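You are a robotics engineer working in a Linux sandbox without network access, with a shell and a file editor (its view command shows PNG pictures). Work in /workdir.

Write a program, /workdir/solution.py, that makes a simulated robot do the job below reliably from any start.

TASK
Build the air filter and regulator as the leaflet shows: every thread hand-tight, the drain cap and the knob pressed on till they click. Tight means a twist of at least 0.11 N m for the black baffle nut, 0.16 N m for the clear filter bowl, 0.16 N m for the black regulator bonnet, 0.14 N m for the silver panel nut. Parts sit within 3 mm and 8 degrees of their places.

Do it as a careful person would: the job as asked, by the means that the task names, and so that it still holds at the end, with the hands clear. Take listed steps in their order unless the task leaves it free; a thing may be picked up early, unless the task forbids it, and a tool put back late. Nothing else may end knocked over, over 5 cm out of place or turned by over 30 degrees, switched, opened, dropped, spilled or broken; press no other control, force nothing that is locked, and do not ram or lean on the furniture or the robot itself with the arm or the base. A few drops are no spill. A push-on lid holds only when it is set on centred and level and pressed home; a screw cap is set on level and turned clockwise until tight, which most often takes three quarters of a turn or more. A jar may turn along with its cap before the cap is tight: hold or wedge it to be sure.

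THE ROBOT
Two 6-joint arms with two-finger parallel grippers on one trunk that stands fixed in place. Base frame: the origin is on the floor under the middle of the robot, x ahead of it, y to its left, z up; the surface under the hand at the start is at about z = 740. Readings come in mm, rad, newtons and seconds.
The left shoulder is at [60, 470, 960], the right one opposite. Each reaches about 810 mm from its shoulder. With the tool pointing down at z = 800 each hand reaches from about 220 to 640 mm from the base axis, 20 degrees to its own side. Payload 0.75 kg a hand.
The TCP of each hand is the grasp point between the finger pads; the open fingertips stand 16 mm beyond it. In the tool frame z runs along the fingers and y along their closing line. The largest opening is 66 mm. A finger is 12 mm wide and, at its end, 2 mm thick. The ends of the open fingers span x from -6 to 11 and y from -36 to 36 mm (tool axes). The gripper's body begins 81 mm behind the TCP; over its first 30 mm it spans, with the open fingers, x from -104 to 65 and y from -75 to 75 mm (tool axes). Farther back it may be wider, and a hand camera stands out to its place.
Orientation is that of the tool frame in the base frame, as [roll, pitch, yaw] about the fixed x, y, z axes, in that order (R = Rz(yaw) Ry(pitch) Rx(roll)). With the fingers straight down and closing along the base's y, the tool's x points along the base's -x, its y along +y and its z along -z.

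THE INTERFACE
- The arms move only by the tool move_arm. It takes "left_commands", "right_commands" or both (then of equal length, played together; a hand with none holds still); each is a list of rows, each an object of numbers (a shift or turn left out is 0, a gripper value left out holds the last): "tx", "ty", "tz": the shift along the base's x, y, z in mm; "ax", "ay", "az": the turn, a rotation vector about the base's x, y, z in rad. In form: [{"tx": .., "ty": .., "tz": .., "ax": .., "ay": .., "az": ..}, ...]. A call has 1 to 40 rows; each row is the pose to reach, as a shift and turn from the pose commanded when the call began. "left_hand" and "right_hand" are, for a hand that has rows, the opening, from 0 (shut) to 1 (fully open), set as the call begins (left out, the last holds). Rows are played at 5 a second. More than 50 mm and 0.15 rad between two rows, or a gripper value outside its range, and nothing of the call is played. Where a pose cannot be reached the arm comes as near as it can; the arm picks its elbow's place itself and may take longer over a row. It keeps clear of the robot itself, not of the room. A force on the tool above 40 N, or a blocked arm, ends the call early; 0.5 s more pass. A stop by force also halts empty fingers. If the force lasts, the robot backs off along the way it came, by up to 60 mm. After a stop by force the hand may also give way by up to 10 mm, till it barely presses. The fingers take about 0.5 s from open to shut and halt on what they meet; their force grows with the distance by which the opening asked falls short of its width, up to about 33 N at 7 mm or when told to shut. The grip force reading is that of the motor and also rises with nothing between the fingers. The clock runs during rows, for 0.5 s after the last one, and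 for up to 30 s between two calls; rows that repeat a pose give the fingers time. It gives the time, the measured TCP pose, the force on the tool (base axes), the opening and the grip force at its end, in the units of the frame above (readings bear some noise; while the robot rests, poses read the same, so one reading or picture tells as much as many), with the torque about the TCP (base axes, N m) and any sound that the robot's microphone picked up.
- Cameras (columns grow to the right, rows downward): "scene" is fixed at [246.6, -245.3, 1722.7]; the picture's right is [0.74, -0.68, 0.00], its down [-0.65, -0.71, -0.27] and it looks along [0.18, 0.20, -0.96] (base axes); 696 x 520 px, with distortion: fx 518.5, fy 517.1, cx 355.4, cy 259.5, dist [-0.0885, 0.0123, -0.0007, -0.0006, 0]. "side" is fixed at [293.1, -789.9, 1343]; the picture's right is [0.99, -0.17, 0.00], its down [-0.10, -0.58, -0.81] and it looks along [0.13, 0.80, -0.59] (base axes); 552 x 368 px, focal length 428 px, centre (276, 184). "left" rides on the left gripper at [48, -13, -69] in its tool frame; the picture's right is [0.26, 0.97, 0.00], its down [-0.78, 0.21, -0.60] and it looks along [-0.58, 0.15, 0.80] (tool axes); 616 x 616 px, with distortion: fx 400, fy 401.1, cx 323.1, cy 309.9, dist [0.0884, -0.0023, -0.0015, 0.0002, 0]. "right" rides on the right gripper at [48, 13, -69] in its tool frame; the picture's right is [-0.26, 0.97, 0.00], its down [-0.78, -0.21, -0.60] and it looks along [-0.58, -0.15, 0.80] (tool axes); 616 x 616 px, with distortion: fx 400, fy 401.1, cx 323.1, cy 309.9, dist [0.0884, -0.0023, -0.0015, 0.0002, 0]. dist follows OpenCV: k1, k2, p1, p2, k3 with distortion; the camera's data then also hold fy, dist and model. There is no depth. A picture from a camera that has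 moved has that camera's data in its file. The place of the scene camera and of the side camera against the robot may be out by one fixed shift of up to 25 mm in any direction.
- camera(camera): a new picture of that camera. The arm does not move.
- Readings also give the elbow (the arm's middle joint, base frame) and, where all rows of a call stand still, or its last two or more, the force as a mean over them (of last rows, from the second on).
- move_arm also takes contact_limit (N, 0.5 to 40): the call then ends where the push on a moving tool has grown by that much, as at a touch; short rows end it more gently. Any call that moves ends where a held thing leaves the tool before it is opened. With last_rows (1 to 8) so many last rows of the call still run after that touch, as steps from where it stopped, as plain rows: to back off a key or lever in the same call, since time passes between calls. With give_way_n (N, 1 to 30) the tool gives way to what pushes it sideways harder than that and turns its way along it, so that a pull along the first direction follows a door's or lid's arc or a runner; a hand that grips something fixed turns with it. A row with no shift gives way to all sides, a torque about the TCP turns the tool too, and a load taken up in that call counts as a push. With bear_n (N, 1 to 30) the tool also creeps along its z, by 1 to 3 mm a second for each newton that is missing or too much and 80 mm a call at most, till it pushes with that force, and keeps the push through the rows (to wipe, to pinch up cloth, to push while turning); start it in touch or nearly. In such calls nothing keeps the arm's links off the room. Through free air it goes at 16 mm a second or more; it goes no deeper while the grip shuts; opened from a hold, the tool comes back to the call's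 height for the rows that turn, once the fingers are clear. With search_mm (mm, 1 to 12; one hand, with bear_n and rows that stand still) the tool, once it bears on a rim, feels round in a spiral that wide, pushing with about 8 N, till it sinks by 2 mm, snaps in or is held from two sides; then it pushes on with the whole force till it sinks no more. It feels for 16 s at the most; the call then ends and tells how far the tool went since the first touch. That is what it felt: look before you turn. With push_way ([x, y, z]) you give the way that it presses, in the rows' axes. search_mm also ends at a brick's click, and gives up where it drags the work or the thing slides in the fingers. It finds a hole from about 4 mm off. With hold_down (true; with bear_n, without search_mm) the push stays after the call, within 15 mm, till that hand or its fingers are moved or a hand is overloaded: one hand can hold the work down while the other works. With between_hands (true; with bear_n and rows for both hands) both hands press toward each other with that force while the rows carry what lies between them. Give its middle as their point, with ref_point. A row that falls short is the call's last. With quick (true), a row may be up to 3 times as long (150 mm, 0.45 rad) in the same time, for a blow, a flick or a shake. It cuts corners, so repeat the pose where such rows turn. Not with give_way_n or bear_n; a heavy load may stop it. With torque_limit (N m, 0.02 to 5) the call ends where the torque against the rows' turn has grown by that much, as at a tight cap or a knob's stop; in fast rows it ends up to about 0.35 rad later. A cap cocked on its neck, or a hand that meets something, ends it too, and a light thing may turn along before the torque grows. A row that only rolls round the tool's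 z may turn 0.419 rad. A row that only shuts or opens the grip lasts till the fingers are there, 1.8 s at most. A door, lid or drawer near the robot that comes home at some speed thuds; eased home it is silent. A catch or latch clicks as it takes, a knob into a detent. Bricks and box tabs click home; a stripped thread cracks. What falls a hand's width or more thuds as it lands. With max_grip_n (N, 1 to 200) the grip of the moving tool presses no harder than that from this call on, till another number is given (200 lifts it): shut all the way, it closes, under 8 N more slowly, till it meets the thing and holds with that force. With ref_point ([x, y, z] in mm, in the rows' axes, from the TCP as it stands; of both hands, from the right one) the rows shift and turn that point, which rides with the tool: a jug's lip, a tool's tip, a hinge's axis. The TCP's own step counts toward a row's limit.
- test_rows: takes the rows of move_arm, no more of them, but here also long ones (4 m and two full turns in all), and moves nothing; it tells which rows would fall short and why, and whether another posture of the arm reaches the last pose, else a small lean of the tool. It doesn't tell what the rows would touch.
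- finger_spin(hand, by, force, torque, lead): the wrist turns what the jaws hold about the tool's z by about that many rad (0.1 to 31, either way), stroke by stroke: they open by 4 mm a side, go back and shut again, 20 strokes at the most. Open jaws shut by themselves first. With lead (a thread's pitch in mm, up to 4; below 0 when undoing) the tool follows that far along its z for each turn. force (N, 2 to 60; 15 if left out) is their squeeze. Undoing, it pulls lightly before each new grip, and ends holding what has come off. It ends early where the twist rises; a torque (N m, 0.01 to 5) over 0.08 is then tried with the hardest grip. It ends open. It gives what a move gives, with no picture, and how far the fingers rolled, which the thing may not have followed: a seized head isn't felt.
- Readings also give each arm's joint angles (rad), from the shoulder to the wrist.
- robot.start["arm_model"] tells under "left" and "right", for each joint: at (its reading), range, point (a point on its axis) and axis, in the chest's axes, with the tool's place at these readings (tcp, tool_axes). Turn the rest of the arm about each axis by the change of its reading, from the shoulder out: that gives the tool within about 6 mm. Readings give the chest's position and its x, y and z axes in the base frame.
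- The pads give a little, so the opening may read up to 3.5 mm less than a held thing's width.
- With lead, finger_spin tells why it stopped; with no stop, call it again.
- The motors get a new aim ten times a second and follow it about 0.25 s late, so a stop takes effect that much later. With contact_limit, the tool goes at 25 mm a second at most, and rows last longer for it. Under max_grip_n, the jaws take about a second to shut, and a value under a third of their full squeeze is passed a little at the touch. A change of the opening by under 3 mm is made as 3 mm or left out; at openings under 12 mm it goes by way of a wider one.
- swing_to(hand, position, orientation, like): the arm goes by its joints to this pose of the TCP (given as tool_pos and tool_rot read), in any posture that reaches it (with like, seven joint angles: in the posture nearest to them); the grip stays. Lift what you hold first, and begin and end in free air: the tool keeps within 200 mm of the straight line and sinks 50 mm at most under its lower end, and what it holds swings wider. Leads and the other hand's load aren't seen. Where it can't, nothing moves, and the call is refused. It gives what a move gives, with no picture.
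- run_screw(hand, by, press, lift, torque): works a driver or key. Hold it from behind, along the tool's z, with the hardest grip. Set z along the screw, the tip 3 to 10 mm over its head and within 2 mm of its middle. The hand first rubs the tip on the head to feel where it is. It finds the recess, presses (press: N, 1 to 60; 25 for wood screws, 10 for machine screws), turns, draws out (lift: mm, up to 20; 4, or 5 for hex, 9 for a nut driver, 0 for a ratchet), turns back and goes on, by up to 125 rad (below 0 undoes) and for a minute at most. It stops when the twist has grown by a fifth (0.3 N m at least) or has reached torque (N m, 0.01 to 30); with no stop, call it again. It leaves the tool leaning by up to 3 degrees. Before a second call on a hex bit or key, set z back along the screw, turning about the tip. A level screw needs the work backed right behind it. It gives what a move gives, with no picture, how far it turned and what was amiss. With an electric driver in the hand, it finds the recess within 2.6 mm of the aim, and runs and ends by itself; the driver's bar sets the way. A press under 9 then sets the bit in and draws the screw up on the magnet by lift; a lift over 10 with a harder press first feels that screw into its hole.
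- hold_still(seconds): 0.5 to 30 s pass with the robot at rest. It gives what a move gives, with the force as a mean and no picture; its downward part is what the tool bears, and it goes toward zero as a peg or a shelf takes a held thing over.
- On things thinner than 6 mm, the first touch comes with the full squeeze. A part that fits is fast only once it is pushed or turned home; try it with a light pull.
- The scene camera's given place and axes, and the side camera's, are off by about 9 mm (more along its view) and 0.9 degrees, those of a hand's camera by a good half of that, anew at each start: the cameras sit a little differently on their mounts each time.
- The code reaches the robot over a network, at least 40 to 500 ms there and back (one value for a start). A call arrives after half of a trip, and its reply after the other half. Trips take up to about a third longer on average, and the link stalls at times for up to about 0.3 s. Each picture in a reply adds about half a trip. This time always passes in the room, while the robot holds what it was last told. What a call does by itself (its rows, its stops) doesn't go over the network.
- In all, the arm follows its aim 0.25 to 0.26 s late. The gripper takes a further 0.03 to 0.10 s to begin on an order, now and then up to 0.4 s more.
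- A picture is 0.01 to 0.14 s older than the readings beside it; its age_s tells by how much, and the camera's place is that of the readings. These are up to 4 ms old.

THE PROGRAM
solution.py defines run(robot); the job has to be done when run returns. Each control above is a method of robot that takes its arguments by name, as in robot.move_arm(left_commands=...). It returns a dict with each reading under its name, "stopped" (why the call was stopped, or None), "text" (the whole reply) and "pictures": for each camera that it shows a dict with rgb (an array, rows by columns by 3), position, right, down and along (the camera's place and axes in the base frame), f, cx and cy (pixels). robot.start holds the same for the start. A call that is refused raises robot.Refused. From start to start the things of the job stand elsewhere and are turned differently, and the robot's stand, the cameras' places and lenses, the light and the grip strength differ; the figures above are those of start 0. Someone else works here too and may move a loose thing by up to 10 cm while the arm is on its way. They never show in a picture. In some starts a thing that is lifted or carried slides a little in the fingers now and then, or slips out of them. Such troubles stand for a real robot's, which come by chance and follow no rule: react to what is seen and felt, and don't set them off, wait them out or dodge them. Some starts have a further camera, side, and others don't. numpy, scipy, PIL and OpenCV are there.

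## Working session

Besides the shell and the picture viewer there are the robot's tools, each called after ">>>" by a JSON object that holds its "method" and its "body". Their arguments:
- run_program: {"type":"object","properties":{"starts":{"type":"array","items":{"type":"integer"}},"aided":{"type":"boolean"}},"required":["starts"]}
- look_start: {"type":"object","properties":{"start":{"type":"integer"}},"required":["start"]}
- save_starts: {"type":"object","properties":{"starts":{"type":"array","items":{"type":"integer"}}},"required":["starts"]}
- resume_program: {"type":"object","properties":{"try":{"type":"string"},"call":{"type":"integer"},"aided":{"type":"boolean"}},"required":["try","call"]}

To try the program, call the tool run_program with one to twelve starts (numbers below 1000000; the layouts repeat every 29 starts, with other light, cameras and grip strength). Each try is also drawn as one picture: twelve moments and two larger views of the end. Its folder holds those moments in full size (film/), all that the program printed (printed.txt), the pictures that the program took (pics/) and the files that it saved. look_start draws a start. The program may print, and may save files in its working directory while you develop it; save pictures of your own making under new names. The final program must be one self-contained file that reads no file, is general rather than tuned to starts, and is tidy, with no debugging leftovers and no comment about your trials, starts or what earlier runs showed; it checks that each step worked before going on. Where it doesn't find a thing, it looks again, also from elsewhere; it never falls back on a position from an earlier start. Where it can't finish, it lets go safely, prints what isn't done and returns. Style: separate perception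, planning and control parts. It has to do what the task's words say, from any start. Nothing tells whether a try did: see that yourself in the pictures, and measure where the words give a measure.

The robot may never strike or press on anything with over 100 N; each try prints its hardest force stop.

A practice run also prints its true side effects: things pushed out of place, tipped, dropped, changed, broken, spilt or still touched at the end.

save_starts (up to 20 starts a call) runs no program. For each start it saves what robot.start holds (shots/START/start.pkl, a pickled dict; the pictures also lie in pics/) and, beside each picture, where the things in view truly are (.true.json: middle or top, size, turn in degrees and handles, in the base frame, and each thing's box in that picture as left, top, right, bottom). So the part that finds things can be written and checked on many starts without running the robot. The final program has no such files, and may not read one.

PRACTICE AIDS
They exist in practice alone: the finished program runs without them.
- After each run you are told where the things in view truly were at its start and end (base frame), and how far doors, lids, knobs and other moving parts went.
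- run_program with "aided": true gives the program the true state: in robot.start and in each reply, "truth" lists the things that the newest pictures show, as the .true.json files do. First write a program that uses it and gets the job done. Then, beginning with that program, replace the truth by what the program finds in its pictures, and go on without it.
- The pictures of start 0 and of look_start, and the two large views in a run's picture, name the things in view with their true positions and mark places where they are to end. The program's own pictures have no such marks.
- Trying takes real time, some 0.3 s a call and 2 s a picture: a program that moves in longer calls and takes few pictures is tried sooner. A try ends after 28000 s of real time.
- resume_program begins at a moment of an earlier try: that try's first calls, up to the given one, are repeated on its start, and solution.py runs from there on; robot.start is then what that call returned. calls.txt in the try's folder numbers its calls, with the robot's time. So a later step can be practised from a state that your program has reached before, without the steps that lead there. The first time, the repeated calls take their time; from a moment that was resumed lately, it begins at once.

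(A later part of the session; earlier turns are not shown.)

```bash
cd /workdir && cat src/00_head.py src/10_robot.py src/20_shapes.py src/25_picture.py
```

```text
"""Assemble the air filter and regulator shown on the leaflet."""
from dataclasses import dataclass, replace
from functools import cached_property, lru_cache, partial, reduce
from itertools import combinations, product, takewhile

import cv2
import numpy as np
from scipy.spatial import ConvexHull
from scipy.spatial.transform import Rotation


class Setback(Exception):
    """A step did not go as planned."""


# =====================================================================================
# Geometry (mm, rad; poses are 4 x 4 matrices)
# =====================================================================================

UP = np.array([0.0, 0.0, 1.0])


def unit(v):
    v = np.asarray(v, float)
    return v / np.maximum(np.linalg.norm(v, axis=-1, keepdims=True), 1e-12)


def turn(rotvec):
    return cv2.Rodrigues(np.asarray(rotvec, float))[0]


def turn_of(rotation):
    return Rotation.from_matrix(rotation).as_rotvec()


def about_axis(axis, angles):
    """The rotation about a coordinate axis, for one angle or many."""
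    a, b = (axis + 1) % 3, (axis + 2) % 3
    rotation = np.zeros(np.shape(angles) + (3, 3))
    rotation[..., axis, axis] = 1
    rotation[..., a, a] = rotation[..., b, b] = np.cos(angles)
    rotation[..., b, a] = np.sin(angles)
    rotation[..., a, b] = -rotation[..., b, a]
    return rotation


about_x, about_y, about_z = (partial(about_axis, axis) for axis in range(3))


def turn_between(a, b):
    """The smallest rotation that takes the direction a to the direction b."""
    axis = np.cross(a, b)
    if np.linalg.norm(axis) < 1e-9:
        return np.eye(3) if np.dot(a, b) > 0 else turn(np.pi * unit(np.cross(a, [0.6, 0.8, 0.1])))
    return turn(unit(axis) * angle_between(a, b))


def angle_between(a, b):
    return float(np.arctan2(np.linalg.norm(np.cross(a, b)), np.dot(a, b)))


def wrap(angle):
    return (angle + np.pi) % (2 * np.pi) - np.pi


def frame(position=(0, 0, 0), rotation=np.eye(3)):
    pose = np.zeros(np.broadcast_shapes(np.shape(position)[:-1], np.shape(rotation)[:-2]) + (4, 4))
    pose[..., :3, :3], pose[..., :3, 3], pose[..., 3, 3] = rotation, position, 1
    return pose


def inverse(pose):
    back = np.swapaxes(pose[..., :3, :3], -1, -2)
    return frame(-(back @ pose[..., :3, 3:])[..., 0], back)


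def apply(pose, points):
    return np.asarray(points, float) @ pose[:3, :3].T + pose[:3, 3]


def pointing(position, way):
    """The frame whose z points this way and whose y is level."""
    return frame(position, about_z(np.arctan2(way[1], way[0])) @ about_y(angle_between(way, UP)))


def nudged(pose, step):
    """The pose shifted by step[:3] and turned about its origin by step[3:], in outer axes."""
    return frame(pose[:3, 3] + step[:3], turn(step[3:]) @ pose[:3, :3])


def shifted(pose, shift):
    return frame(pose[..., :3, 3] + shift, pose[..., :3, :3])


def difference(pose, origin):
    """The step for which nudged(origin, step) is pose."""
    return np.r_[pose[:3, 3] - origin[:3, 3], turn_of(pose[:3, :3] @ origin[:3, :3].T)]


def swung(pose, pivot, rotation):
    """The pose turned about a point."""
    return frame(pivot + rotation @ (pose[:3, 3] - pivot), rotation @ pose[:3, :3])


# =====================================================================================
# The robot's arms
# =====================================================================================

HANDS = ("left", "right")
UPPER_ARM, FOREARM, WRIST_TO_TCP, ELBOW_BEND = 305.85, 300.0, 199.75, 0.196
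SHOULDER = {"left": np.array([60.0, 470.0, 960.0]), "right": np.array([60.0, -470.0, 960.0])}
SENSE = {"left": -1.0, "right": 1.0}
JOINT_RANGE = np.array([[-2.9, -1.6, 0.5, -2.9, 0.2, -3.0], [2.9, 1.205, 2.85, 2.9, 2.1, 3.0]])
STIFFNESS = np.array([43, 265, 300, 78, 105, 16])  # N m per rad
LEAST_BEND = 0.3
FULL_OPENING = 66.0


def joint_steps(hand, joints):
    """The frame of each joint in that of the joint before it, and last the tool's."""
    waist, shoulder, elbow, forearm, wrist, roll = np.moveaxis(joints, -1, 0)
    sense = SENSE[hand]
    return [frame(SHOULDER[hand], about_z(sense * waist)),
            frame(rotation=about_y(shoulder + ELBOW_BEND)),
            frame((0, 0, UPPER_ARM), about_y(elbow - ELBOW_BEND)),
            frame((0, 0, FOREARM), about_z(sense * forearm)),
            frame(rotation=about_y(wrist)),
            frame(rotation=about_z(sense * roll)),
            frame((0, 0, WRIST_TO_TCP))]


def tool_at(hand, joints):
    return reduce(np.matmul, joint_steps(hand, joints))


def joints_for(hand, tools):
    """The joint angles for one tool pose or many. Where it is too far, the arm stretches toward it."""
    x, y, z = np.moveaxis(tools[..., :3, 3] - tools[..., :3, 2] * WRIST_TO_TCP - SHOULDER[hand], -1, 0)
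    bend = np.arccos(np.clip((x * x + y * y + z * z - UPPER_ARM ** 2 - FOREARM ** 2)
                             / (2 * UPPER_ARM * FOREARM), -1, np.cos(LEAST_BEND)))
    heading = np.arctan2(y, x)
    lean = (np.arctan2(np.hypot(x, y), z)
            - np.arctan2(FOREARM * np.sin(bend), UPPER_ARM + FOREARM * np.cos(bend)))
    rest = about_y(-lean - bend) @ about_z(-heading) @ tools[..., :3, :3]
    sense = SENSE[hand]
    return np.stack([sense * heading, lean - ELBOW_BEND, bend + ELBOW_BEND,
                     sense * np.arctan2(rest[..., 1, 2], rest[..., 0, 2]),
                     np.arccos(np.clip(rest[..., 2, 2], -1, 1)),
                     sense * np.arctan2(rest[..., 2, 1], -rest[..., 2, 0])], -1)


def joint_room(joints):
    """How far the joints are from the nearest end of their ranges."""
    return np.minimum(joints - JOINT_RANGE[0], JOINT_RANGE[1] - joints).min(-1)


def tool_jacobian(hand, joints):
    tool = tool_at(hand, joints)
    return np.array([difference(near, tool) for near in tool_at(hand, joints + 1e-5 * np.eye(6))]).T / 1e-5


def tool_axes(heading, tilt):
    """The tool pointing down, then tilted toward the heading, with its closing line level."""
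    return about_z(heading) @ about_y(np.pi - tilt)


def read_pose(reply, hand):
    rotation = Rotation.from_euler("xyz", reply[hand + "_tool_rot"]).as_matrix()
    return frame(reply[hand + "_tool_pos"], rotation)


# =====================================================================================
# Perception: shapes. Each gives the edges that an eye could see, and says what it hides.
# An outline is an array [n, 3, 3] of point, direction along the edge and way out.
# Lumps are clouds of points whose convex hulls make up the shape.
# A column is a row of x, y, heading, half length, half width, corner radius and top.
# =====================================================================================

def moved_outline(pose, outline):
    outline = outline @ pose[:3, :3].T
    outline[:, 0] += pose[:3, 3]
    return outline


def line_outline(start, end, outward, gap):
    start, end = np.asarray(start, float), np.asarray(end, float)
    count = int(np.clip(np.linalg.norm(end - start) / gap, 2, 24))
    outline = np.empty((count, 3, 3))
    outline[:, 0] = start + np.outer((np.arange(count) + 0.5) / count, end - start)
    outline[:, 1] = (end - start) / np.linalg.norm(end - start)
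    outline[:, 2] = outward
    return outline


def beside(columns, points):
    """How far each point lies outside each column, seen from above."""
    x, y, heading, length, width, rounding, _ = columns.T
    dx, dy = points[..., :1] - x, points[..., 1:2] - y
    along = np.abs(dx * np.cos(heading) + dy * np.sin(heading)) - length + rounding
    across = np.abs(dy * np.cos(heading) - dx * np.sin(heading)) - width + rounding
    return (np.hypot(np.maximum(along, 0), np.maximum(across, 0))
            + np.minimum(np.maximum(along, across), 0) - rounding)


class Turned:
    """A solid of revolution. The profile runs up its outside, in rows of radius, height
    and whether an edge shows there."""

    def __init__(self, profile, pose=None):
        profile = np.array(profile, float)
        self.profile, self.shows = profile[:, :2], profile[:, 2] > 0
        self.pose = np.eye(4) if pose is None else pose
        self.back = np.linalg.inv(self.pose)
        self.slopes = np.diff(self.profile, axis=0)
        self.normals = unit(self.slopes[:, ::-1] * [1, -1])

    def outline(self, eye, gap):
        eye = apply(self.back, eye)
        pieces = []
        for i in np.flatnonzero(self.shows):
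            radius, height = self.profile[i]
            out = unit(self.normals[max(i - 1, 0):i + 1].sum(0))
            angles = np.linspace(0, 2 * np.pi, int(np.clip(6.3 * radius / gap, 10, 48)), False)
            ring = np.c_[np.cos(angles), np.sin(angles), 0 * angles]
            pieces.append(np.stack([ring * radius + UP * height, ring[:, [1, 0, 2]] * [-1, 1, 0],
                                    ring * out[0] + UP * out[1]], 1))
        for (radius, height), (wider, higher), out in zip(self.profile, self.slopes, self.normals):
            if higher < 1.5:
                continue
            cosine = (radius + (eye[2] - height) * wider / higher) / np.hypot(eye[0], eye[1])
            for side in (1, -1) if abs(cosine) < 1 else ():
                way = about_z(np.arctan2(eye[1], eye[0]) + side * np.arccos(cosine))[:, 0]
                start = way * radius + UP * height
                pieces.append(line_outline(start, start + way * wider + UP * higher,
                                           way * out[0] + UP * out[1], gap))
        return moved_outline(self.pose, np.vstack(pieces))

    def crossings(self, points, eye):
        """How far toward the eye (0 to 1) each point's ray meets each band of the profile."""
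        points = apply(self.back, points)
        rays = apply(self.back, eye) - points
        (x, y, z), (dx, dy, dz) = points.T[:, :, None], rays.T[:, :, None]
        radius, height = self.profile[:-1].T
        wider, higher = self.slopes.T
        with np.errstate(all="ignore"):
            flat = (height - z) / dz
            across = (np.hypot(x + flat * dx, y + flat * dy) - radius) / wider
            found = [np.where((higher == 0) & (across >= 0) & (across <= 1), flat, -1)]
            slope = wider / higher
            here = radius + slope * (z - height)
            a = dx * dx + dy * dy - (slope * dz) ** 2
            b = x * dx + y * dy - here * slope * dz
            root = np.sqrt(b * b - a * (x * x + y * y - here * here))
            for share in ((-b - root) / a, (-b + root) / a):
                up = (z + share * dz - height) / higher
                found.append(np.where((up >= 0) & (up <= 1), share, -1))
        return np.max(found, axis=0)

    def hides(self, points, eye):
        return (self.crossings(points, eye) > 0).any(1)

    @cached_property
    def rings(self):
        """Points round each row of the profile."""
        circle = about_z(np.linspace(0, 2 * np.pi, 20, False))[:, :, 0]
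        return apply(self.pose, np.array([circle * radius + UP * height for radius, height in self.profile]))

    @cached_property
    def lumps(self):
        return [self.rings[i:i + 2].reshape(-1, 3) for i in np.flatnonzero(self.slopes[:, 1] > 0)]

    def columns(self, pose):
        pose, columns = pose @ self.pose, []
        axis = pose[:3, 2]
        lying, standing = np.hypot(axis[0], axis[1]), abs(axis[2])
        for (radius, height), (wider, higher) in zip(self.profile, self.slopes):
            if higher > 1:
                radius = max(radius, radius + wider)
                x, y, z = apply(pose, UP * (height + higher / 2))
                columns.append((x, y, np.arctan2(axis[1], axis[0]), higher / 2 * lying + radius * standing,
                                radius, radius * standing, z + higher / 2 * standing + radius * lying))
        return columns


class Block:
    """A box with rounded edges, which show only where they are its outline."""

    def __init__(self, low, high, rounding):
        self.low, self.high = np.array(low, float), np.array(high, float)
        self.rounding = rounding
        self.lumps = [np.array(list(product(*np.linspace(low, high, 5).T)))]

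    def outline(self, eye, gap):
        low, high = self.low + self.rounding, self.high - self.rounding
        pieces = [np.empty((0, 3, 3))]
        for axis, first, second in product(range(3), (-1, 1), (-1, 1)):
            along = np.eye(3)[axis]
            faces = np.eye(3)[[(axis + 1) % 3, (axis + 2) % 3]] * [[first], [second]]
            corner = faces.sum(0)
            start = np.where(corner > 0, high, low)
            view = (eye - start) * (1 - along)
            if np.prod(faces @ view - self.rounding) < 0:
                out = np.cross(along, view)
                out = unit(out * np.sign(out @ corner) + unit(view) * self.rounding)
                start = start + out * self.rounding
                pieces.append(line_outline(start, start + along * (high - low), out, gap))
        return np.vstack(pieces)

    def hides(self, points, eye):
        with np.errstate(all="ignore"):
            a = (self.low + 0.4 * self.rounding - points) / (eye - points)
            b = (self.high - 0.4 * self.rounding - points) / (eye - points)
        return np.maximum(np.minimum(a, b).max(1), 0) < np.minimum(np.maximum(a, b).min(1), 1)

    def columns(self, pose):
        half = (self.high - self.low) / 2
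        x, y, top = apply(pose, self.low + half * [1, 1, 2])
        return [(x, y, np.arctan2(pose[1, 0], pose[0, 0]), half[0], half[1], self.rounding, top)]


class Hull:
    """A convex solid, of which only the listed edges (start, end, way out) are looked for."""

    def __init__(self, corners, edges=()):
        self.corners, self.edges = np.asarray(corners, float), edges
        self.faces = np.unique(ConvexHull(self.corners).equations.round(6), axis=0)

    def outline(self, eye, gap):
        return np.vstack([np.empty((0, 3, 3))] + [line_outline(*edge, gap) for edge in self.edges])

    def hides(self, points, eye, margin=0.6):
        outside = points @ self.faces[:, :3].T + self.faces[:, 3] - margin
        leaving = (eye - points) @ self.faces[:, :3].T
        with np.errstate(all="ignore"):
            share = -outside / leaving
        return (np.where(leaving < 0, share, 0).max(1, initial=0)
                < np.where(leaving > 0, share, 1).min(1, initial=1))

    def columns(self, pose):
        return Block(self.corners.min(0), self.corners.max(0), 0).columns(pose)

    @cached_property
    def lumps(self):
        return [self.skin(12)]

    def skin(self, gap):
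        """The corners, and points about a gap apart between them."""
        between = np.vstack([np.linspace(a, b, int(np.linalg.norm(b - a) / gap) + 2)
                             for a, b in combinations(self.corners, 2)])
        between = between[(between @ self.faces[:, :3].T + self.faces[:, 3]).max(1) > -0.5]
        _, firsts = np.unique(np.floor(between / gap), axis=0, return_index=True)
        return np.vstack([self.corners, between[firsts]])


def prism(section, low, high):
    """A hull with this section in x and z, from low to high in y."""
    return Hull([(x, y, z) for x, z in section for y in (low, high)])


TIP_MIDDLE = 2.3
FINGER_BLADE = [(7.2, 0, 17), (7.2, 1.7, 17), (-2.55, 0, 16.8), (-2.55, 1.7, 16.8), (18, 25, -38),
                (18, 5, -38), (-30, 8, -58), (-30, 28, -58), (10, 8, -66)]
FINGER_KNUCKLE = [(15, 4, -28), (15, 23, -28), (24, 4, -36), (24, 25, -36), (27, 4, -47),
                  (27, 26, -47), (23, 5, -75), (23, 26, -75), (-22, 5, -75), (-22, 26, -75)]
FINGER_EDGES = [((7.2, 0, 17), (-2.55, -0.1, 16.8)), ((-2.55, -0.1, 16.8), (-18.5, 4.33, -26.6)),
                ((7.2, 1.7, 17), (11.85, 12.25, -6.6))]
GRIPPER_SHAPES = {hand: [
    prism([(-22, -75), (24, -75), (24, -103), (-22, -103)], -75, 75),
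    prism([(54, -69), (64, -81), (47, -94), (41, -77)], 3 * SENSE[hand], 24 * SENSE[hand]),
    prism([(-60, -105), (-100, -100), (-112, -128), (-75, -141)], -23, 23),
    prism([(-35, -103), (26, -103), (26, -215), (-35, -215)], -30, 30)] for hand in HANDS}


@lru_cache(maxsize=64)
def finger_shapes(opening):
    """Both fingers in the tool frame."""
    shapes = []
    for side in (1, -1):
        blade, knuckle, edges = ((np.array(corners) + [0, opening / 2, 0]) * [1, side, 1]
                                 for corners in (FINGER_BLADE, FINGER_KNUCKLE, FINGER_EDGES))
        shapes += [Hull(blade, [(start, end, np.zeros(3)) for start, end in edges]), Hull(knuckle)]
    return shapes


# =====================================================================================
# Perception: pictures, and fitting a shape's edges to them (poses in the camera's frame)
# =====================================================================================

class Picture:
    def __init__(self, data):
        self.rgb = np.asarray(data["rgb"])
        axes = np.array([data["right"], data["down"], data["along"]], float).T
        self.given_pose = frame(data["position"], Rotation.from_matrix(axes).as_matrix())
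        self.focal = np.array([data["f"], data.get("fy", data["f"])], float)
        self.centre = np.array([data["cx"], data["cy"]], float)
        self.distortion = np.array(data.get("dist", np.zeros(5)), float)
        self.tones = cv2.GaussianBlur((self.rgb / np.float32(255)) ** np.float32(0.7), (0, 0), 0.7)
        self.edge_maps = {}

    def project(self, points):
        depth = np.maximum(points[..., 2], 1e-3)
        x, y = points[..., 0] / depth, points[..., 1] / depth
        k1, k2, p1, p2, k3 = self.distortion
        r2 = np.minimum(x * x + y * y, 3.0)
        gain = 1 + r2 * (k1 + r2 * (k2 + r2 * k3))
        u = x * gain + 2 * p1 * x * y + p2 * (r2 + 2 * x * x)
        v = y * gain + p1 * (r2 + 2 * y * y) + 2 * p2 * x * y
        return np.stack([u, v], -1) * self.focal + self.centre

    def rays(self, pixels):
        flat = (np.asarray(pixels, float).reshape(-1, 1, 2) - self.centre) / self.focal
        flat = cv2.undistortPoints(flat, np.eye(3), self.distortion).reshape(-1, 2)
        return unit(np.c_[flat, np.ones(len(flat))])

    def contains(self, pixels, border=4):
        size = np.array(self.rgb.shape[1::-1])
        return ((pixels > border) & (pixels < size - 1 - border)).all(-1)

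    def tones_at(self, pixels):
        pixels = pixels.astype(np.float32)
        return cv2.remap(self.tones, pixels[..., 0], pixels[..., 1], cv2.INTER_LINEAR,
                         borderMode=cv2.BORDER_REPLICATE)

    def edge_map(self, blur):
        """For eight directions: how much each pixel's neighbourhood is like an edge across it."""
        if 0 not in self.edge_maps:
            gx = cv2.Sobel(self.tones, cv2.CV_32F, 1, 0, scale=1 / 8)
            gy = cv2.Sobel(self.tones, cv2.CV_32F, 0, 1, scale=1 / 8)
            xx, yy, xy = (gx * gx).sum(2), (gy * gy).sum(2), (gx * gy).sum(2)
            size = np.sqrt(xx + yy) + 1e-6
            ridge = (size / cv2.dilate(size, np.ones((3, 3), np.uint8))) ** 2
            strength = np.clip(size / 0.025 - 0.2, 0, 1) * ridge
            angles = np.arange(8) * np.pi / 4
            self.edge_maps[0] = [
                strength * (0.5 + (float(np.cos(a)) * (xx - yy) / 2 + float(np.sin(a)) * xy) / size ** 2) ** 4
                for a in angles]
        if blur not in self.edge_maps:
            window = np.ones((2 * (blur // 2) + 1,) * 2, np.uint8)
            self.edge_maps[blur] = np.array([
                cv2.GaussianBlur(cv2.dilate(layer, window), (0, 0), 0.6 * blur)
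                for layer in self.edge_maps[0]])
        return self.edge_maps[blur]

    def edge_likeness(self, pixels, normals, blur):
        layers = self.edge_map(blur)
        layer = np.rint(np.arctan2(normals[..., 1], normals[..., 0]) * 8 / np.pi).astype(int) % 8
        u = np.clip(np.rint(pixels[..., 0]).astype(int), 0, layers.shape[2] - 1)
        v = np.clip(np.rint(pixels[..., 1]).astype(int), 0, layers.shape[1] - 1)
        return layers[layer, v, u]

    def nearest_edges(self, pixels, normals, reach):
        """For each pixel, the offset along its normal to a near, clear edge, and how clear it is."""
        offsets = np.arange(-reach - 1, reach + 1.01, 0.5)
        line = pixels[:, None] + offsets[:, None] * normals[:, None]
        aside = 1.2 * normals[:, None, ::-1] * [-1, 1]
        tones = sum(self.tones_at(line + k * aside) for k in (-1, 0, 1)) / 3
        slope, offsets = np.linalg.norm(tones[:, 2:] - tones[:, :-2], axis=2), offsets[2:-2]
        before, here, after = slope[:, :-2], slope[:, 1:-1], slope[:, 2:]
        clearness = np.where((here > before) & (here >= after) & (here > 0.01), here / 0.06, 0)
        merit = np.minimum(clearness, 0.9 + 0.1 * clearness) * np.exp(-1.4 * (offsets / reach) ** 2)
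        best = np.arange(len(pixels)), merit.argmax(1)
        bend = np.minimum(before[best] - 2 * here[best] + after[best], -1e-9)
        refined = offsets[best[1]] + np.clip(0.25 * (before[best] - after[best]) / bend, -0.5, 0.5)
        return refined, np.minimum(clearness[best], 1)


@dataclass
class Sighting:
    """A fitted pose, with what the picture alone says about it."""
    pose: np.ndarray
    information: np.ndarray
    pull: np.ndarray
    samples: int
    support: float
    surprise: float

    @property
    def merit(self):
        return self.support - 0.004 * self.surprise


class EdgeFit:
    """Fits a body to a picture. The blockers are pairs of a shape and its pose."""

    SAMPLE_GAP = 5.0
    FEWEST_SAMPLES = 14

    def __init__(self, picture, shapes, blockers=(), hides_itself=True):
        self.picture, self.shapes, self.hides_itself = picture, shapes, hides_itself
        self.blockers = [(shape, inverse(pose)) for shape, pose in blockers]

    def blocked(self, points):
        blocked = ~self.picture.contains(self.picture.project(points)) | (points[:, 2] < 20)
        for shape, back in self.blockers:
            blocked[~blocked] = shape.hides(apply(back, points[~blocked]), back[:3, 3])
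        return blocked

    def outline(self, pose):
        """The visible edges, in the body's own frame."""
        eye = inverse(pose)[:3, 3]
        gap = self.SAMPLE_GAP * np.linalg.norm(eye) / self.picture.focal[0]
        outline = np.vstack([shape.outline(eye, gap) for shape in self.shapes])
        outline = outline[~self.blocked(apply(pose, outline[:, 0]))]
        for shape in self.shapes if self.hides_itself else ():
            outline = outline[~shape.hides(outline[:, 0] + 0.25 * outline[:, 2], eye)]
        return outline

    def linearised(self, outline, pose):
        """The samples' pixels and normals, and how a step of the pose moves the pixels."""
        points, along, _ = moved_outline(pose, outline).transpose(1, 0, 2)
        pixels = self.picture.project(points)
        by_shift = (self.picture.project(points[:, None] + 0.01 * np.eye(3)) - pixels[:, None]) / 0.01
        by_turn = np.cross((points - pose[:3, 3])[:, :, None], by_shift, axis=1)
        normals = unit(np.einsum("nkp,nk->np", by_shift, along))[:, ::-1] * [-1, 1]
        return pixels, normals, np.concatenate([by_shift, by_turn], 1)

    def guesses(self, outline, pose, root):
        """A few promising poses, from ever narrower clouds drawn within the doubt."""
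        pixels, normals, motion = self.linearised(outline[::len(outline) // 160 + 1], pose)
        motion = np.einsum("nkp,kj->jnp", motion, root)
        across = (motion * normals).sum(2)
        sway = across @ across.T / len(pixels)
        reaches = np.sqrt(np.maximum(np.linalg.eigvalsh(sway), 0))
        blurs = [blur for blur in (6, 3, 1) if blur < reaches[-1] * 1.5]
        if not blurs:
            return []
        random = np.random.default_rng(0)
        count = int(np.clip(150 * np.prod(np.maximum(1.5 * reaches / blurs[0], 1)), 500, 12000))
        cloud = 1.3 * random.normal(size=(count, 6))
        for blur in np.repeat(blurs, 2):
            shifts = (cloud @ motion.reshape(6, -1)).reshape(len(cloud), -1, 2)
            merit = (self.picture.edge_likeness(pixels + shifts, normals, blur).mean(1)
                     - 0.004 * np.square(cloud).sum(1))
            order, leaders = np.argsort(-merit)[:1000], []
            while len(order) and len(leaders) < 16:
                leaders.append(cloud[order[0]])
                apart = cloud[order] - leaders[-1]
                order = order[((apart @ sway) * apart).sum(1) > (1.5 * blur) ** 2]
            scatter = np.linalg.cholesky(np.linalg.inv(np.eye(6) * 2 + sway / (0.6 * blur) ** 2))
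            cloud = np.vstack([leaders, np.repeat(leaders, 70, 0)
                               + random.normal(size=(70 * len(leaders), 6)) @ scatter.T])
        return [nudged(pose, root @ leader) for leader in leaders[:3]]

    def refine(self, pose, expected, root):
        for reach in (4, 4, 3, 3, 2, 2):
            if reach != 3:
                outline = self.outline(pose)
            if len(outline) < self.FEWEST_SAMPLES:
                return None
            pixels, normals, motion = self.linearised(outline, pose)
            offsets, clearness = self.picture.nearest_edges(pixels, normals, reach)
            rows = np.einsum("nkp,np->nk", motion, normals)
            swell = np.sign((outline[:, 2] @ pose[:3, :3].T * rows[:, :3]).sum(1))
            rows = np.c_[rows, swell]
            weights = clearness / (1 + (4 * offsets / reach) ** 2) / (1.0 + len(rows) / 200)
            normal = rows.T @ (rows * weights[:, None]) + np.diag([0] * 6 + [1 / 0.25 ** 2])
            right = rows.T @ (weights * offsets)
            information = normal[:6, :6] - np.outer(normal[6, :6], normal[6, :6]) / normal[6, 6]
            pull = right[:6] - normal[6, :6] * right[6] / normal[6, 6]
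            away = difference(pose, expected)
            whitened = np.linalg.solve(np.eye(6) + root.T @ information @ root,
                                       root.T @ (pull + information @ away))
            step = root @ whitened - away
            pose = nudged(pose, step)
        support = np.mean(np.minimum(2.5 * clearness, 1) * np.exp(-(offsets / 1.2) ** 2))
        return Sighting(pose, information, pull - information @ step, len(outline),
                        float(support), float(whitened @ whitened))

    def best(self, expected, doubt):
        """The best fit near the expected pose, or None where too little of the body shows."""
        values, vectors = np.linalg.eigh(doubt)
        root = vectors * np.sqrt(np.maximum(values, 0))
        outline = self.outline(expected)
        if len(outline) < self.FEWEST_SAMPLES:
            return None
        starts = [expected] + self.guesses(outline, expected, root)
        fits = [self.refine(start, expected, root) for start in starts]
        return max(filter(None, fits), key=lambda fit: fit.merit, default=None)
```

```bash
cd /workdir && cat src/30_belief.py src/35_catalog.py src/40_scene.py
```

```text
# =====================================================================================
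# Perception: what is believed about the arms, their cameras and the things of the job.
# All are links of one tree whose small errors share a Gaussian; each sighting narrows it.
# =====================================================================================

def cross_matrix(v):
    return np.array([[0, -v[2], v[1]], [v[2], 0, -v[0]], [-v[1], v[0], 0]])


class Belief:
    def __init__(self):
        self.links = []
        self.covariance = np.zeros((0, 0))

    def enter(self, link):
        self.links.append(link)
        self.covariance = np.pad(self.covariance, (0, 6))
        return slice(len(self.covariance) - 6, len(self.covariance))

    def relation(self, viewer, link):
        """How the errors move a link as seen from another, in that one's axes."""
        pose = link.pose
        jacobian = link.jacobian(pose[:3, 3]) - viewer.jacobian(pose[:3, 3])
        return np.kron(np.eye(2), viewer.pose[:3, :3].T) @ jacobian

    def doubt(self, viewer, link):
        jacobian = self.relation(viewer, link)
        return jacobian @ self.covariance @ jacobian.T

    def absorb(self, viewer, link, sighting):
        total = np.zeros(len(self.covariance))
        for _ in range(3):
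            jacobian = self.relation(viewer, link)
            shared = self.covariance @ jacobian.T
            gain = shared @ np.linalg.inv(np.eye(6) + sighting.information @ jacobian @ shared)
            miss = difference(sighting.pose, link.seen_from(viewer)) + jacobian @ total
            step = gain @ (sighting.information @ miss + sighting.pull) - total
            for other in self.links:
                other.correct(step[other.slot])
            total += step
        self.covariance -= gain @ sighting.information @ shared.T
        self.covariance = (self.covariance + self.covariance.T) / 2


class Link:
    """A frame at an offset from its parent, give or take a spread in its own axes."""

    def __init__(self, belief, parent=None, offset=None, spread=0.0, shapes=()):
        self.belief, self.shapes = belief, shapes
        self.slot = belief.enter(self)
        self.put(parent, np.eye(4) if offset is None else offset, spread)

    def put(self, parent, offset, spread):
        """Forgets what was known of this link and begins anew."""
        self.parent, self.offset, self.correction = parent, offset, np.eye(4)
        self.fade(0.0, spread)

    def fade(self, kept, spread):
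        """Keeps a share of the present error and draws the rest anew."""
        covariance = self.belief.covariance
        covariance[self.slot] *= kept
        covariance[:, self.slot] *= kept
        self.loosen(np.sqrt(1 - kept ** 2) * np.asarray(spread))
        self.correction = nudged(np.eye(4), kept * difference(self.correction, np.eye(4)))

    def loosen(self, spread):
        self.belief.covariance[self.slot, self.slot] += np.eye(6) * np.square(spread)

    def hang_on(self, parent):
        """Goes over to another parent, staying where it is and as sure of it as before."""
        pose, covariance = self.pose, self.belief.covariance
        rows = (np.kron(np.eye(2), pose[:3, :3].T)
                @ (self.jacobian(pose[:3, 3]) - parent.jacobian(pose[:3, 3])))
        covariance[self.slot] = rows @ covariance
        covariance[:, self.slot] = covariance @ rows.T
        self.parent, self.offset, self.correction = parent, inverse(parent.pose) @ pose, np.eye(4)

    def correct(self, step):
        self.correction = self.correction @ frame(step[:3], turn(step[3:]))

    @property
    def pose(self):
        own = self.offset @ self.correction
        return own if self.parent is None else self.parent.pose @ own

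    def seen_from(self, viewer):
        return inverse(viewer.pose) @ self.pose

    def jacobian(self, point):
        """How the errors shift and turn a point that rides on this link."""
        jacobian = np.zeros((6, len(self.belief.covariance)))
        link = self
        while link is not None:
            pose = link.pose
            axes = pose[:3, :3]
            jacobian[:, link.slot] = np.block([[axes, cross_matrix(pose[:3, 3] - point) @ axes],
                                               [np.zeros((3, 3)), axes]])
            link = link.parent
        return jacobian


class HandModel:
    """Where a hand and its camera truly are, given what the motors read."""

    STAND_SPREAD = (5, 5, 4, 0.006, 0.006, 0)
    JOINT_SPREADS = [(0, 0, 0, 0.002, 0.002, 0.035), (0, 0, 0, 0.003, 0.035, 0),
                     (0, 0.5, 1, 0.003, 0.035, 0.003), (0.5, 0.5, 1, 0.003, 0, 0.035),
                     (0, 0, 0, 0.003, 0.035, 0), (0, 0, 0, 0.003, 0, 0.035),
                     (3, 3, 3, 0.01, 0.01, 0)]
    DRIFT = np.repeat([0.5, 0.002], 3)
    JITTER = np.repeat([0.25, 0.001], 3)
    MOUNT_SPREAD = (3.5, 3.5, 6, 0.008, 0.008, 0.008)

    def __init__(self, belief, hand, start):
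        self.hand, self.read = hand, read_pose(start, hand)
        self.chain = [Link(belief, None, None, self.STAND_SPREAD)]
        for spread in self.JOINT_SPREADS:
            self.chain.append(Link(belief, self.chain[-1], None, spread))
        self.drift = Link(belief, self.chain[-1], None, self.DRIFT)
        self.tool = Link(belief, self.drift, None, self.JITTER)
        self.pinch = Link(belief, self.tool)
        mount = inverse(self.read) @ Picture(start["pictures"][hand]).given_pose
        self.camera = Link(belief, self.tool, mount, self.MOUNT_SPREAD)
        self.follow(start)

    def steps(self, angles):
        shoulder, *rest = joint_steps(self.hand, angles)
        return [frame(SHOULDER[self.hand]), frame(rotation=shoulder[..., :3, :3]), *rest]

    def follow(self, reply):
        read = read_pose(reply, self.hand)
        moved = np.linalg.norm(difference(read, self.read) * np.repeat([1, 200], 3))
        if moved > 0:
            self.drift.fade(np.exp(-moved / 150), self.DRIFT)
            self.tool.fade(0.0, self.JITTER)
        self.read, self.angles = read, joints_for(self.hand, read)
        for link, step in zip(self.chain, self.steps(self.angles)):
            link.offset = step
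        self.opening = float(reply[self.hand + "_grip_width"])
        self.tool.shapes = finger_shapes(round(self.opening, 1))

    def truly_at(self, angles):
        steps = [step @ link.correction for step, link in zip(self.steps(angles), self.chain)]
        return reduce(np.matmul, steps) @ self.drift.correction

    def angles_for(self, tool):
        """The joint readings at which the tool truly has this pose, or each of these."""
        read = tool @ inverse(self.truly_at(self.angles)) @ self.read
        for _ in range(4):
            angles = joints_for(self.hand, read)
            read = tool_at(self.hand, angles) @ inverse(self.truly_at(angles)) @ tool
        return joints_for(self.hand, read)


# =====================================================================================
# The things of the job. The body's frame lies between its two axes, under its plate.
# A part's frame lies in the middle of its bottom, as the leaflet shows it.
# =====================================================================================

TABLE_TOP, MAT_TOP, BODY_LEVEL = 740.0, 752.0, 754.1
STUD_TOP = 116.2
FILTER, REGULATOR = np.array([0.0, 48.0, 0.0]), np.array([0.0, -48.0, 0.0])
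MAT = Block((-194.7, -329.5, -13.3), (104.7, 329.8, -2.1), 0.7)
MAT_CORE = Block(MAT.low + 2, MAT.high - 2, 0)
WORK_AREA = Block((-241, -560, -60), (215, 414, -14.1), 0)
BOSS = [(21.45, 48.2, 0), (21.45, 60.5, 0), (20.05, 62.2, 1)]
BODY_SHAPES = [
    MAT,
    Block((-49.7, -94.7, 0), (49.7, 94.7, 11.95), 0.7),
    Block((-32.05, 15.9, 12.4), (32.05, 80.1, 48.25), 4.15),
    Block((-32.05, -80.1, 12.4), (32.05, -15.9, 48.25), 4.15),
    Block((-19.9, -20, 15.4), (19.9, 20, 42.75), 3.4),
    Turned(BOSS + [(2.85, 62.2, 0), (2.85, 115.2, 0), (1.85, 116.2, 1), (0, 116.2, 0)], frame(FILTER)),
    Turned(BOSS + [(8, 62.2, 0), (7, 60.9, 1), (7, 50, 0), (0, 50, 0)], frame(REGULATOR)),
    Turned([(15.7, 32, 1), (15.7, 40.8, 0), (14.6, 40.8, 1), (0, 40.8, 0)],
           frame(REGULATOR + 31.4 * UP, about_y(-np.pi / 2))),
    prism([(11.5 * np.cos(a), 30 + 11.5 * np.sin(a)) for a in np.arange(6) * np.pi / 3], -90, 90),
]
STANDS = [Turned([(radius, -2, 0), (radius, top, 0), (0, top, 0)], frame((x, y, 0)))
          for x, y, radius, top in [(-145, 135, 20.4, 5), (-145, -135, 4.5, 7), (-145, -210, 8.5, 5),
                                    (-60, -210, 7.5, 7)]]
STANDS += [Block((-177, 129.5, -2), (-113, 140.5, 4), 0)]
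STUD_ROOM = Turned([(6, 0, 0), (6, STUD_TOP, 0)], frame(FILTER))
LEAFLET = [Block((180 + 0.6 * low, -220, -14), (420, 220, low + 30), 0) for low in range(-14, 250, 30)]
ROOM_SHAPES = [Block((-500, -2000, 0), (2000, 2000, TABLE_TOP), 0), Block((-500, -800, 0), (180, 800, 845), 0)]


@dataclass(frozen=True)
class Hold:
    """Where the fingers meet a part."""
    height: float
    width: float
    depth: float         # behind the fingertips
    aside: float = 0.0   # from the part's axis, for a ring that is taken by its wall
    across: float = 1.0  # from the middle of the fingertips' edge, toward its lower corner
    room: float = 14.0   # by which they are opened wider beforehand
    tilts: tuple = (0, 4)  # of the tool, at which the fingers clear the rest of the part
    dislike: float = 0.0


@dataclass(eq=False)
class Kind:
    name: str
    axis: np.ndarray     # of the filter or of the regulator
    entry: float         # height of its bottom where it first meets what guides it
    seat: float          # height of its bottom when it is home
    squeeze: float
    holds: list
    colours: list        # logarithms of red, green and blue, less those of the mat
    profile: list
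    shiny: bool = False
    reversible: bool = False
    soft: bool = False
    proud: float = 0.0   # how far above its seat it stays when it is only set on
    twist: float = 0.0   # that makes its thread tight
    push: Hold = None    # where it is pressed home
    clicks: bool = False

    def __post_init__(self):
        self.shape = Turned(self.profile)
        self.radius, self.height = self.shape.profile.max(0)
        self.reach = np.hypot(self.radius, self.height / 2)

    @cached_property
    def rests(self):
        """The tilts at which it can lie still on a flat top."""
        corners = np.vstack([self.shape.profile, self.shape.profile * [-1, 1]]) - [0, self.height / 2]
        hull, tilts = ConvexHull(corners), []
        for ends, (out, up, _) in zip(corners[hull.simplices], hull.equations):
            low, high = sorted(ends @ [-up, out])
            if out > -1e-6 and high - low > max(5, 0.3 * self.radius) and low < 1 and high > -1:
                tilts.append(np.arccos(-up))
        return [tilt for tilt in sorted(tilts) if tilt < 2 or not self.reversible]


KINDS = [
    Kind("small valve spring", REGULATOR, 62.2, 50, 8, [Hold(18, 12.3, 2)], [(0.07, 0.04, 0.14)],
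         [(4.7, 0, 0), (5.55, 0, 0), (6.15, 0.6, 1), (6.15, 21.4, 1), (5.55, 22, 0), (5.2, 22, 0),
          (4.7, 21.4, 1), (4.7, 0, 0)], shiny=True, reversible=True),
    Kind("red bowl seal", FILTER, 62.2, 48.2, 10, [Hold(3.5, 3, 1, side, 3.9, 10) for side in (23.5, -23.5)],
         [(0.15, -0.45, -0.55)],
         [(22.1, 1, 1), (23.1, 0, 0), (24.1, 0, 1), (25.1, 1, 1), (25.1, 4.2, 1), (24.1, 5.2, 0),
          (23.1, 5.2, 0), (22.1, 4.2, 1), (22.1, 1, 0)], shiny=True, reversible=True, proud=12.8,
         push=Hold(5.2, 45.5, 0, 0, 4.7, 0)),
    Kind("brass poppet", REGULATOR, 72, 63.2, 8, [Hold(13, 15, 2)], [(-0.7, -0.8, -0.9), (0.15, 0, -0.15)],
         [(0, 0, 0), (3.9, 0, 1), (3.9, 8.5, 0), (7.5, 8.5, 1), (7.5, 15, 1), (7.5, 17.2, 1),
          (2.4, 17.2, 1), (2.4, 29.4, 1), (1.8, 30, 0), (0, 30, 0)], shiny=True),
    Kind("white swirl vane", FILTER, 116.2, 62.2, 8, [Hold(6.5, 33, 2)], [(0.33, 0.27, 0.33)],
         [(3.65, 0, 0), (16.55, 0, 1), (16.55, 11.8, 1), (15.05, 11.8, 1), (8.9, 11.8, 1),
          (3.65, 11.8, 1), (3.65, 0, 0)], reversible=True),
    Kind("white valve seat", REGULATOR, 93.5, 62.2, 8, [Hold(12, 28.2, 3)], [(0.41, 0.35, 0.43)],
         [(2.95, 0, 0), (14.1, 0, 1), (14.1, 22.1, 1), (13.2, 23, 1), (2.95, 23, 1), (2.95, 0, 0)]),
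    Kind("bronze filter element", FILTER, 116.2, 74.2, 8, [Hold(17, 26, 4)], [(0.14, -0.17, -0.61)],
         [(3.6, 0, 0), (12, 0, 1), (13, 1, 1), (13, 31.2, 1), (12, 32.2, 1), (4.6, 32.2, 0),
          (3.6, 31.2, 1), (3.6, 0, 0)], reversible=True),
    Kind("black diaphragm", REGULATOR, 93.5, 85.4, 5,
         [Hold(8.5, 13.8, 1.5, tilts=(0, 1.3)), Hold(10, 13.8, 1, 0, 2.7, 8, (0, 1.3), 1)], [(-0.3, -0.39, -0.39)],
         [(0, 0, 0), (19.35, 0, 1), (19.35, 1.5, 1), (15, 1.5, 1), (15, 3, 1), (6.9, 3, 1),
          (6.9, 12.6, 1), (5.45, 14, 1), (0, 14, 0)], shiny=True, soft=True),
    Kind("black baffle nut", FILTER, 116.2, 106.2, 15, [Hold(11, 22.1, 2, tilts=(0, 1.65))], [(-1.34, -1.42, -1.3)],
         [(3.3, 0, 0), (17.05, 0, 1), (17.05, 2.5, 1), (11.05, 2.5, 1), (11.05, 14.5, 1),
          (3.3, 14.5, 1), (3.3, 0, 0)], proud=5.8, twist=0.11),
    Kind("green main spring", REGULATOR, 99.6, 88.3, 8, [Hold(20, 21.6, 4)], [(-0.87, -0.45, -0.77)],
         [(7.75, 0, 0), (9.8, 0, 0), (10.8, 1.2, 1), (10.8, 30.7, 1), (9.5, 32, 0), (8.75, 32, 0),
          (7.75, 30.7, 1), (7.75, 0, 0)], reversible=True),
    Kind("steel spring button", REGULATOR, 120.3, 114.3, 8, [Hold(11, 22.1, 1.5), Hold(2.5, 14, 1, tilts=(2.0, 4), dislike=1)], [(0.24, 0.18, 0.27)],
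         [(0, 0, 0), (7, 0, 1), (7, 6.2, 0), (11.05, 6.2, 1), (11.05, 14.3, 1), (10.05, 15.3, 1),
          (3, 15.3, 1), (0, 13.3, 0)], shiny=True),
    Kind("black regulator bonnet", REGULATOR, 129.6, 48.2, 25, [Hold(40, 51.2, 8), Hold(76, 30.4, 6, tilts=(0, 2.0))],
         [(-1.18, -1.27, -1.15)],
         [(0, 45, 0), (22.5, 45, 0), (22.5, 0, 1), (25.6, 0, 1), (25.6, 48.5, 1), (20, 52.6, 1),
          (15.5, 52.6, 0), (15.5, 63, 0), (15.2, 63, 0), (15.2, 87.5, 1), (13.7, 89, 1), (0, 89, 0)],
         proud=3.8, twist=0.16),
    Kind("clear filter bowl", FILTER, 121, 53.3, 15, [Hold(58, 50.2, 6)], [(-0.15, -0.09, 0.09)],
         [(0, 0, 0), (25.1, 0, 1), (25.1, 7.4, 1), (25.1, 70, 0), (22.7, 77.2, 0), (13.8, 83.8, 0),
          (4.45, 85.7, 1), (4.45, 95, 1), (3.45, 96, 1), (1.5, 96, 1), (0, 96, 0)], proud=4.8, twist=0.16),
    Kind("silver panel nut", REGULATOR, 137.2, 97.3, 15,
         [Hold(5.5, 46.4, 1)] + [Hold(5.5, 6.9, 1, side, 3.9, 7, dislike=4) for side in (19.75, -19.75)], [(0.2, 0.08, 0.1)],
         [(16.3, 0, 1), (23.2, 0, 1), (23.2, 8.8, 1), (22.35, 9.6, 1), (17.15, 9.6, 1),
          (16.3, 8.8, 1), (16.3, 0, 0)], shiny=True, reversible=True, proud=4.9, twist=0.14),
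    Kind("black bowl guard", FILTER, 135, 48.2, 6, [Hold(54, 56.8, 3)], [(-0.93, -0.93, -0.89)],
         [(25.85, 0, 1), (28.4, 0, 1), (28.4, 60, 1), (25.85, 60, 1), (25.85, 0, 0)], reversible=True),
    Kind("blue adjusting knob", REGULATOR, 137.2, 110.5, 15, [Hold(17, 42.4, 4)], [(-0.96, -0.44, 0.2)],
         [(0, 0, 0), (21.1, 0, 1), (21.1, 28, 1), (19, 31, 1), (0, 31, 0)], proud=1.5, clicks=True,
         push=Hold(31, 0, 0, 0, 4.7, 3)),
    Kind("orange drain cap", FILTER, 149.3, 139.2, 15, [Hold(8, 17.4, 2)], [(0.37, -0.48, -0.94)],
         [(0, 0, 0), (8.6, 0, 1), (8.6, 14, 1), (7.6, 15, 1), (0, 15, 0)], proud=1.5, clicks=True,
         push=Hold(15, 0, 0, 0, 4.7, 3)),
]


# =====================================================================================
# Perception: the scene, kept up to date from the hand cameras' pictures
# =====================================================================================

class Part(Link):
    def __init__(self, belief, kind):
        super().__init__(belief, shapes=[kind.shape])
        self.kind, self.known = kind, False
        self.on = self.home = False

    def lies(self, scene, pose, spread):
        """It is found with this pose in the body's frame, give or take a spread in the body's axes."""
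        self.put(scene.body, pose, 0)
        axes = np.kron(np.eye(2), pose[:3, :3].T)
        self.belief.covariance[self.slot, self.slot] = axes @ np.diag(np.square(spread)) @ axes.T
        self.known = True

    @property
    def middle(self):
        return apply(self.pose, UP * self.kind.height / 2)


class Scene:
    def __init__(self, start):
        self.belief = Belief()
        self.room = Link(self.belief)
        self.hands = {hand: HandModel(self.belief, hand, start) for hand in HANDS}
        self.body = Link(self.belief, shapes=BODY_SHAPES)
        self.parts = [Part(self.belief, kind) for kind in KINDS]

    def follow(self, reply):
        for model in self.hands.values():
            model.follow(reply)

    def seat_of(self, kind, height=None):
        return self.body.pose @ frame(kind.axis + UP * (kind.seat if height is None else height))

    def on_seat(self, part):
        """How far a part is from its seat, and how far its axis leans."""
        pose = part.seen_from(self.body)
        lean = np.arccos(np.clip(abs(pose[2, 2]) if part.kind.reversible else pose[2, 2], -1, 1))
        return apply(pose, UP * part.kind.height / 2) - part.kind.axis - UP * (part.kind.seat + part.kind.height / 2), lean

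    def guide_of(self, kind):
        """The part whose top another first meets, if there is one."""
        return next((part for part in self.parts[:KINDS.index(kind)] if part.kind.axis is kind.axis
                     and abs(part.kind.seat + part.kind.height - kind.entry) < 2), None)

    def blockers(self, hand, link):
        """What may stand between a hand's camera and a link."""
        camera = self.hands[hand].camera
        back, blockers = inverse(camera.pose), []
        for part in self.parts:
            if part.known and part is not link:
                if isinstance(link, Part):
                    here, there = apply(back, [link.middle, part.middle])
                    span = (link.kind.reach + 15) / np.linalg.norm(here) + part.kind.reach / np.linalg.norm(there)
                    if angle_between(here, there) > 1.1 * span:
                        continue
                blockers.append((part.kind.shape, back @ part.pose))
        if link is not self.body:
            blockers += [(shape, back @ self.body.pose) for shape in [MAT_CORE] + BODY_SHAPES[1:]]
        for name, model in self.hands.items():
            shapes = model.tool.shapes + (GRIPPER_SHAPES[name] if name != hand else [])
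            blockers += [(shape, back @ model.tool.pose) for shape in shapes]
        return blockers

    def fit(self, hand, picture, link):
        camera = self.hands[hand].camera
        fit = EdgeFit(picture, link.shapes, self.blockers(hand, link))
        return fit.best(link.seen_from(camera), self.belief.doubt(camera, link))

    def sight(self, hand, picture, link, support=0.5):
        """Takes in where a picture shows a link, if it does so clearly."""
        sighting = self.fit(hand, picture, link)
        if sighting is None or sighting.support < support or sighting.surprise > 30:
            return None
        self.belief.absorb(self.hands[hand].camera, link, sighting)
        return sighting

    def sight_in(self, pictures, link, support=0.5):
        """Does so for pictures by hand, and says how many showed the link."""
        return sum(self.sight(hand, picture, link, support) is not None for hand, picture in pictures.items())

    def sight_fingers(self, hand, picture):
        """Finds how a camera sits on its hand."""
        model = self.hands[hand]
        sighting = EdgeFit(picture, model.tool.shapes, hides_itself=False).best(
            model.tool.seen_from(model.camera), self.belief.doubt(model.camera, model.tool))
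        if sighting is None or sighting.support < 0.88:
            return False
        self.belief.absorb(model.camera, model.tool, sighting)
        return True

    def pinched(self, hand, part, point, width):
        """The fingers have shut on a part: they centre it, and it may have swung or given between them."""
        model = self.hands[hand]
        pose = part.seen_from(model.tool)
        axis = unit(pose[:3, 2] * [1, 0, 1])
        height = (point - pose[:3, 3]) @ pose[:3, 2]
        middle = apply(pose, UP * height) * [1, 0, 1]
        model.pinch.put(model.tool, frame(middle), (1.0, 0.5, 1.0, 0.02, 0.05, 0.02))
        part.put(model.pinch, frame(point * [0, 1, 0] - axis * height, about_y(np.arctan2(axis[0], axis[2]))), 0)
        if part.kind.soft:
            part.shapes = [Turned(part.kind.profile, np.diag([1, min(model.opening / width, 1), 1, 1]))]

    def let_go(self, part, spread):
        part.hang_on(self.body)
        part.loosen(spread)
        part.shapes = [part.kind.shape]

    def sight_body_from_afar(self, picture):
        """Finds the body in a fixed camera's picture, as well as that camera's place is known."""
        back = inverse(picture.given_pose)
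        axes = np.kron(np.eye(2), back[:3, :3])
        doubt = axes @ np.diag(np.square([60, 70, 12, 0.015, 0.015, 0.04])) @ axes.T
        fits = [EdgeFit(picture, BODY_SHAPES).best(back @ frame((500, y, BODY_LEVEL)), doubt)
                for y in (0, -100, 100)]
        best = max(filter(None, fits), key=lambda fit: fit.support, default=None)
        if best is None or best.support < 0.45:
            return False
        pose = picture.given_pose @ best.pose
        level = frame((*pose[:2, 3], BODY_LEVEL), about_z(np.arctan2(pose[1, 0], pose[0, 0])))
        self.body.put(None, level, (20, 20, 0.3, 0.001, 0.001, 0.02))
        return True
```

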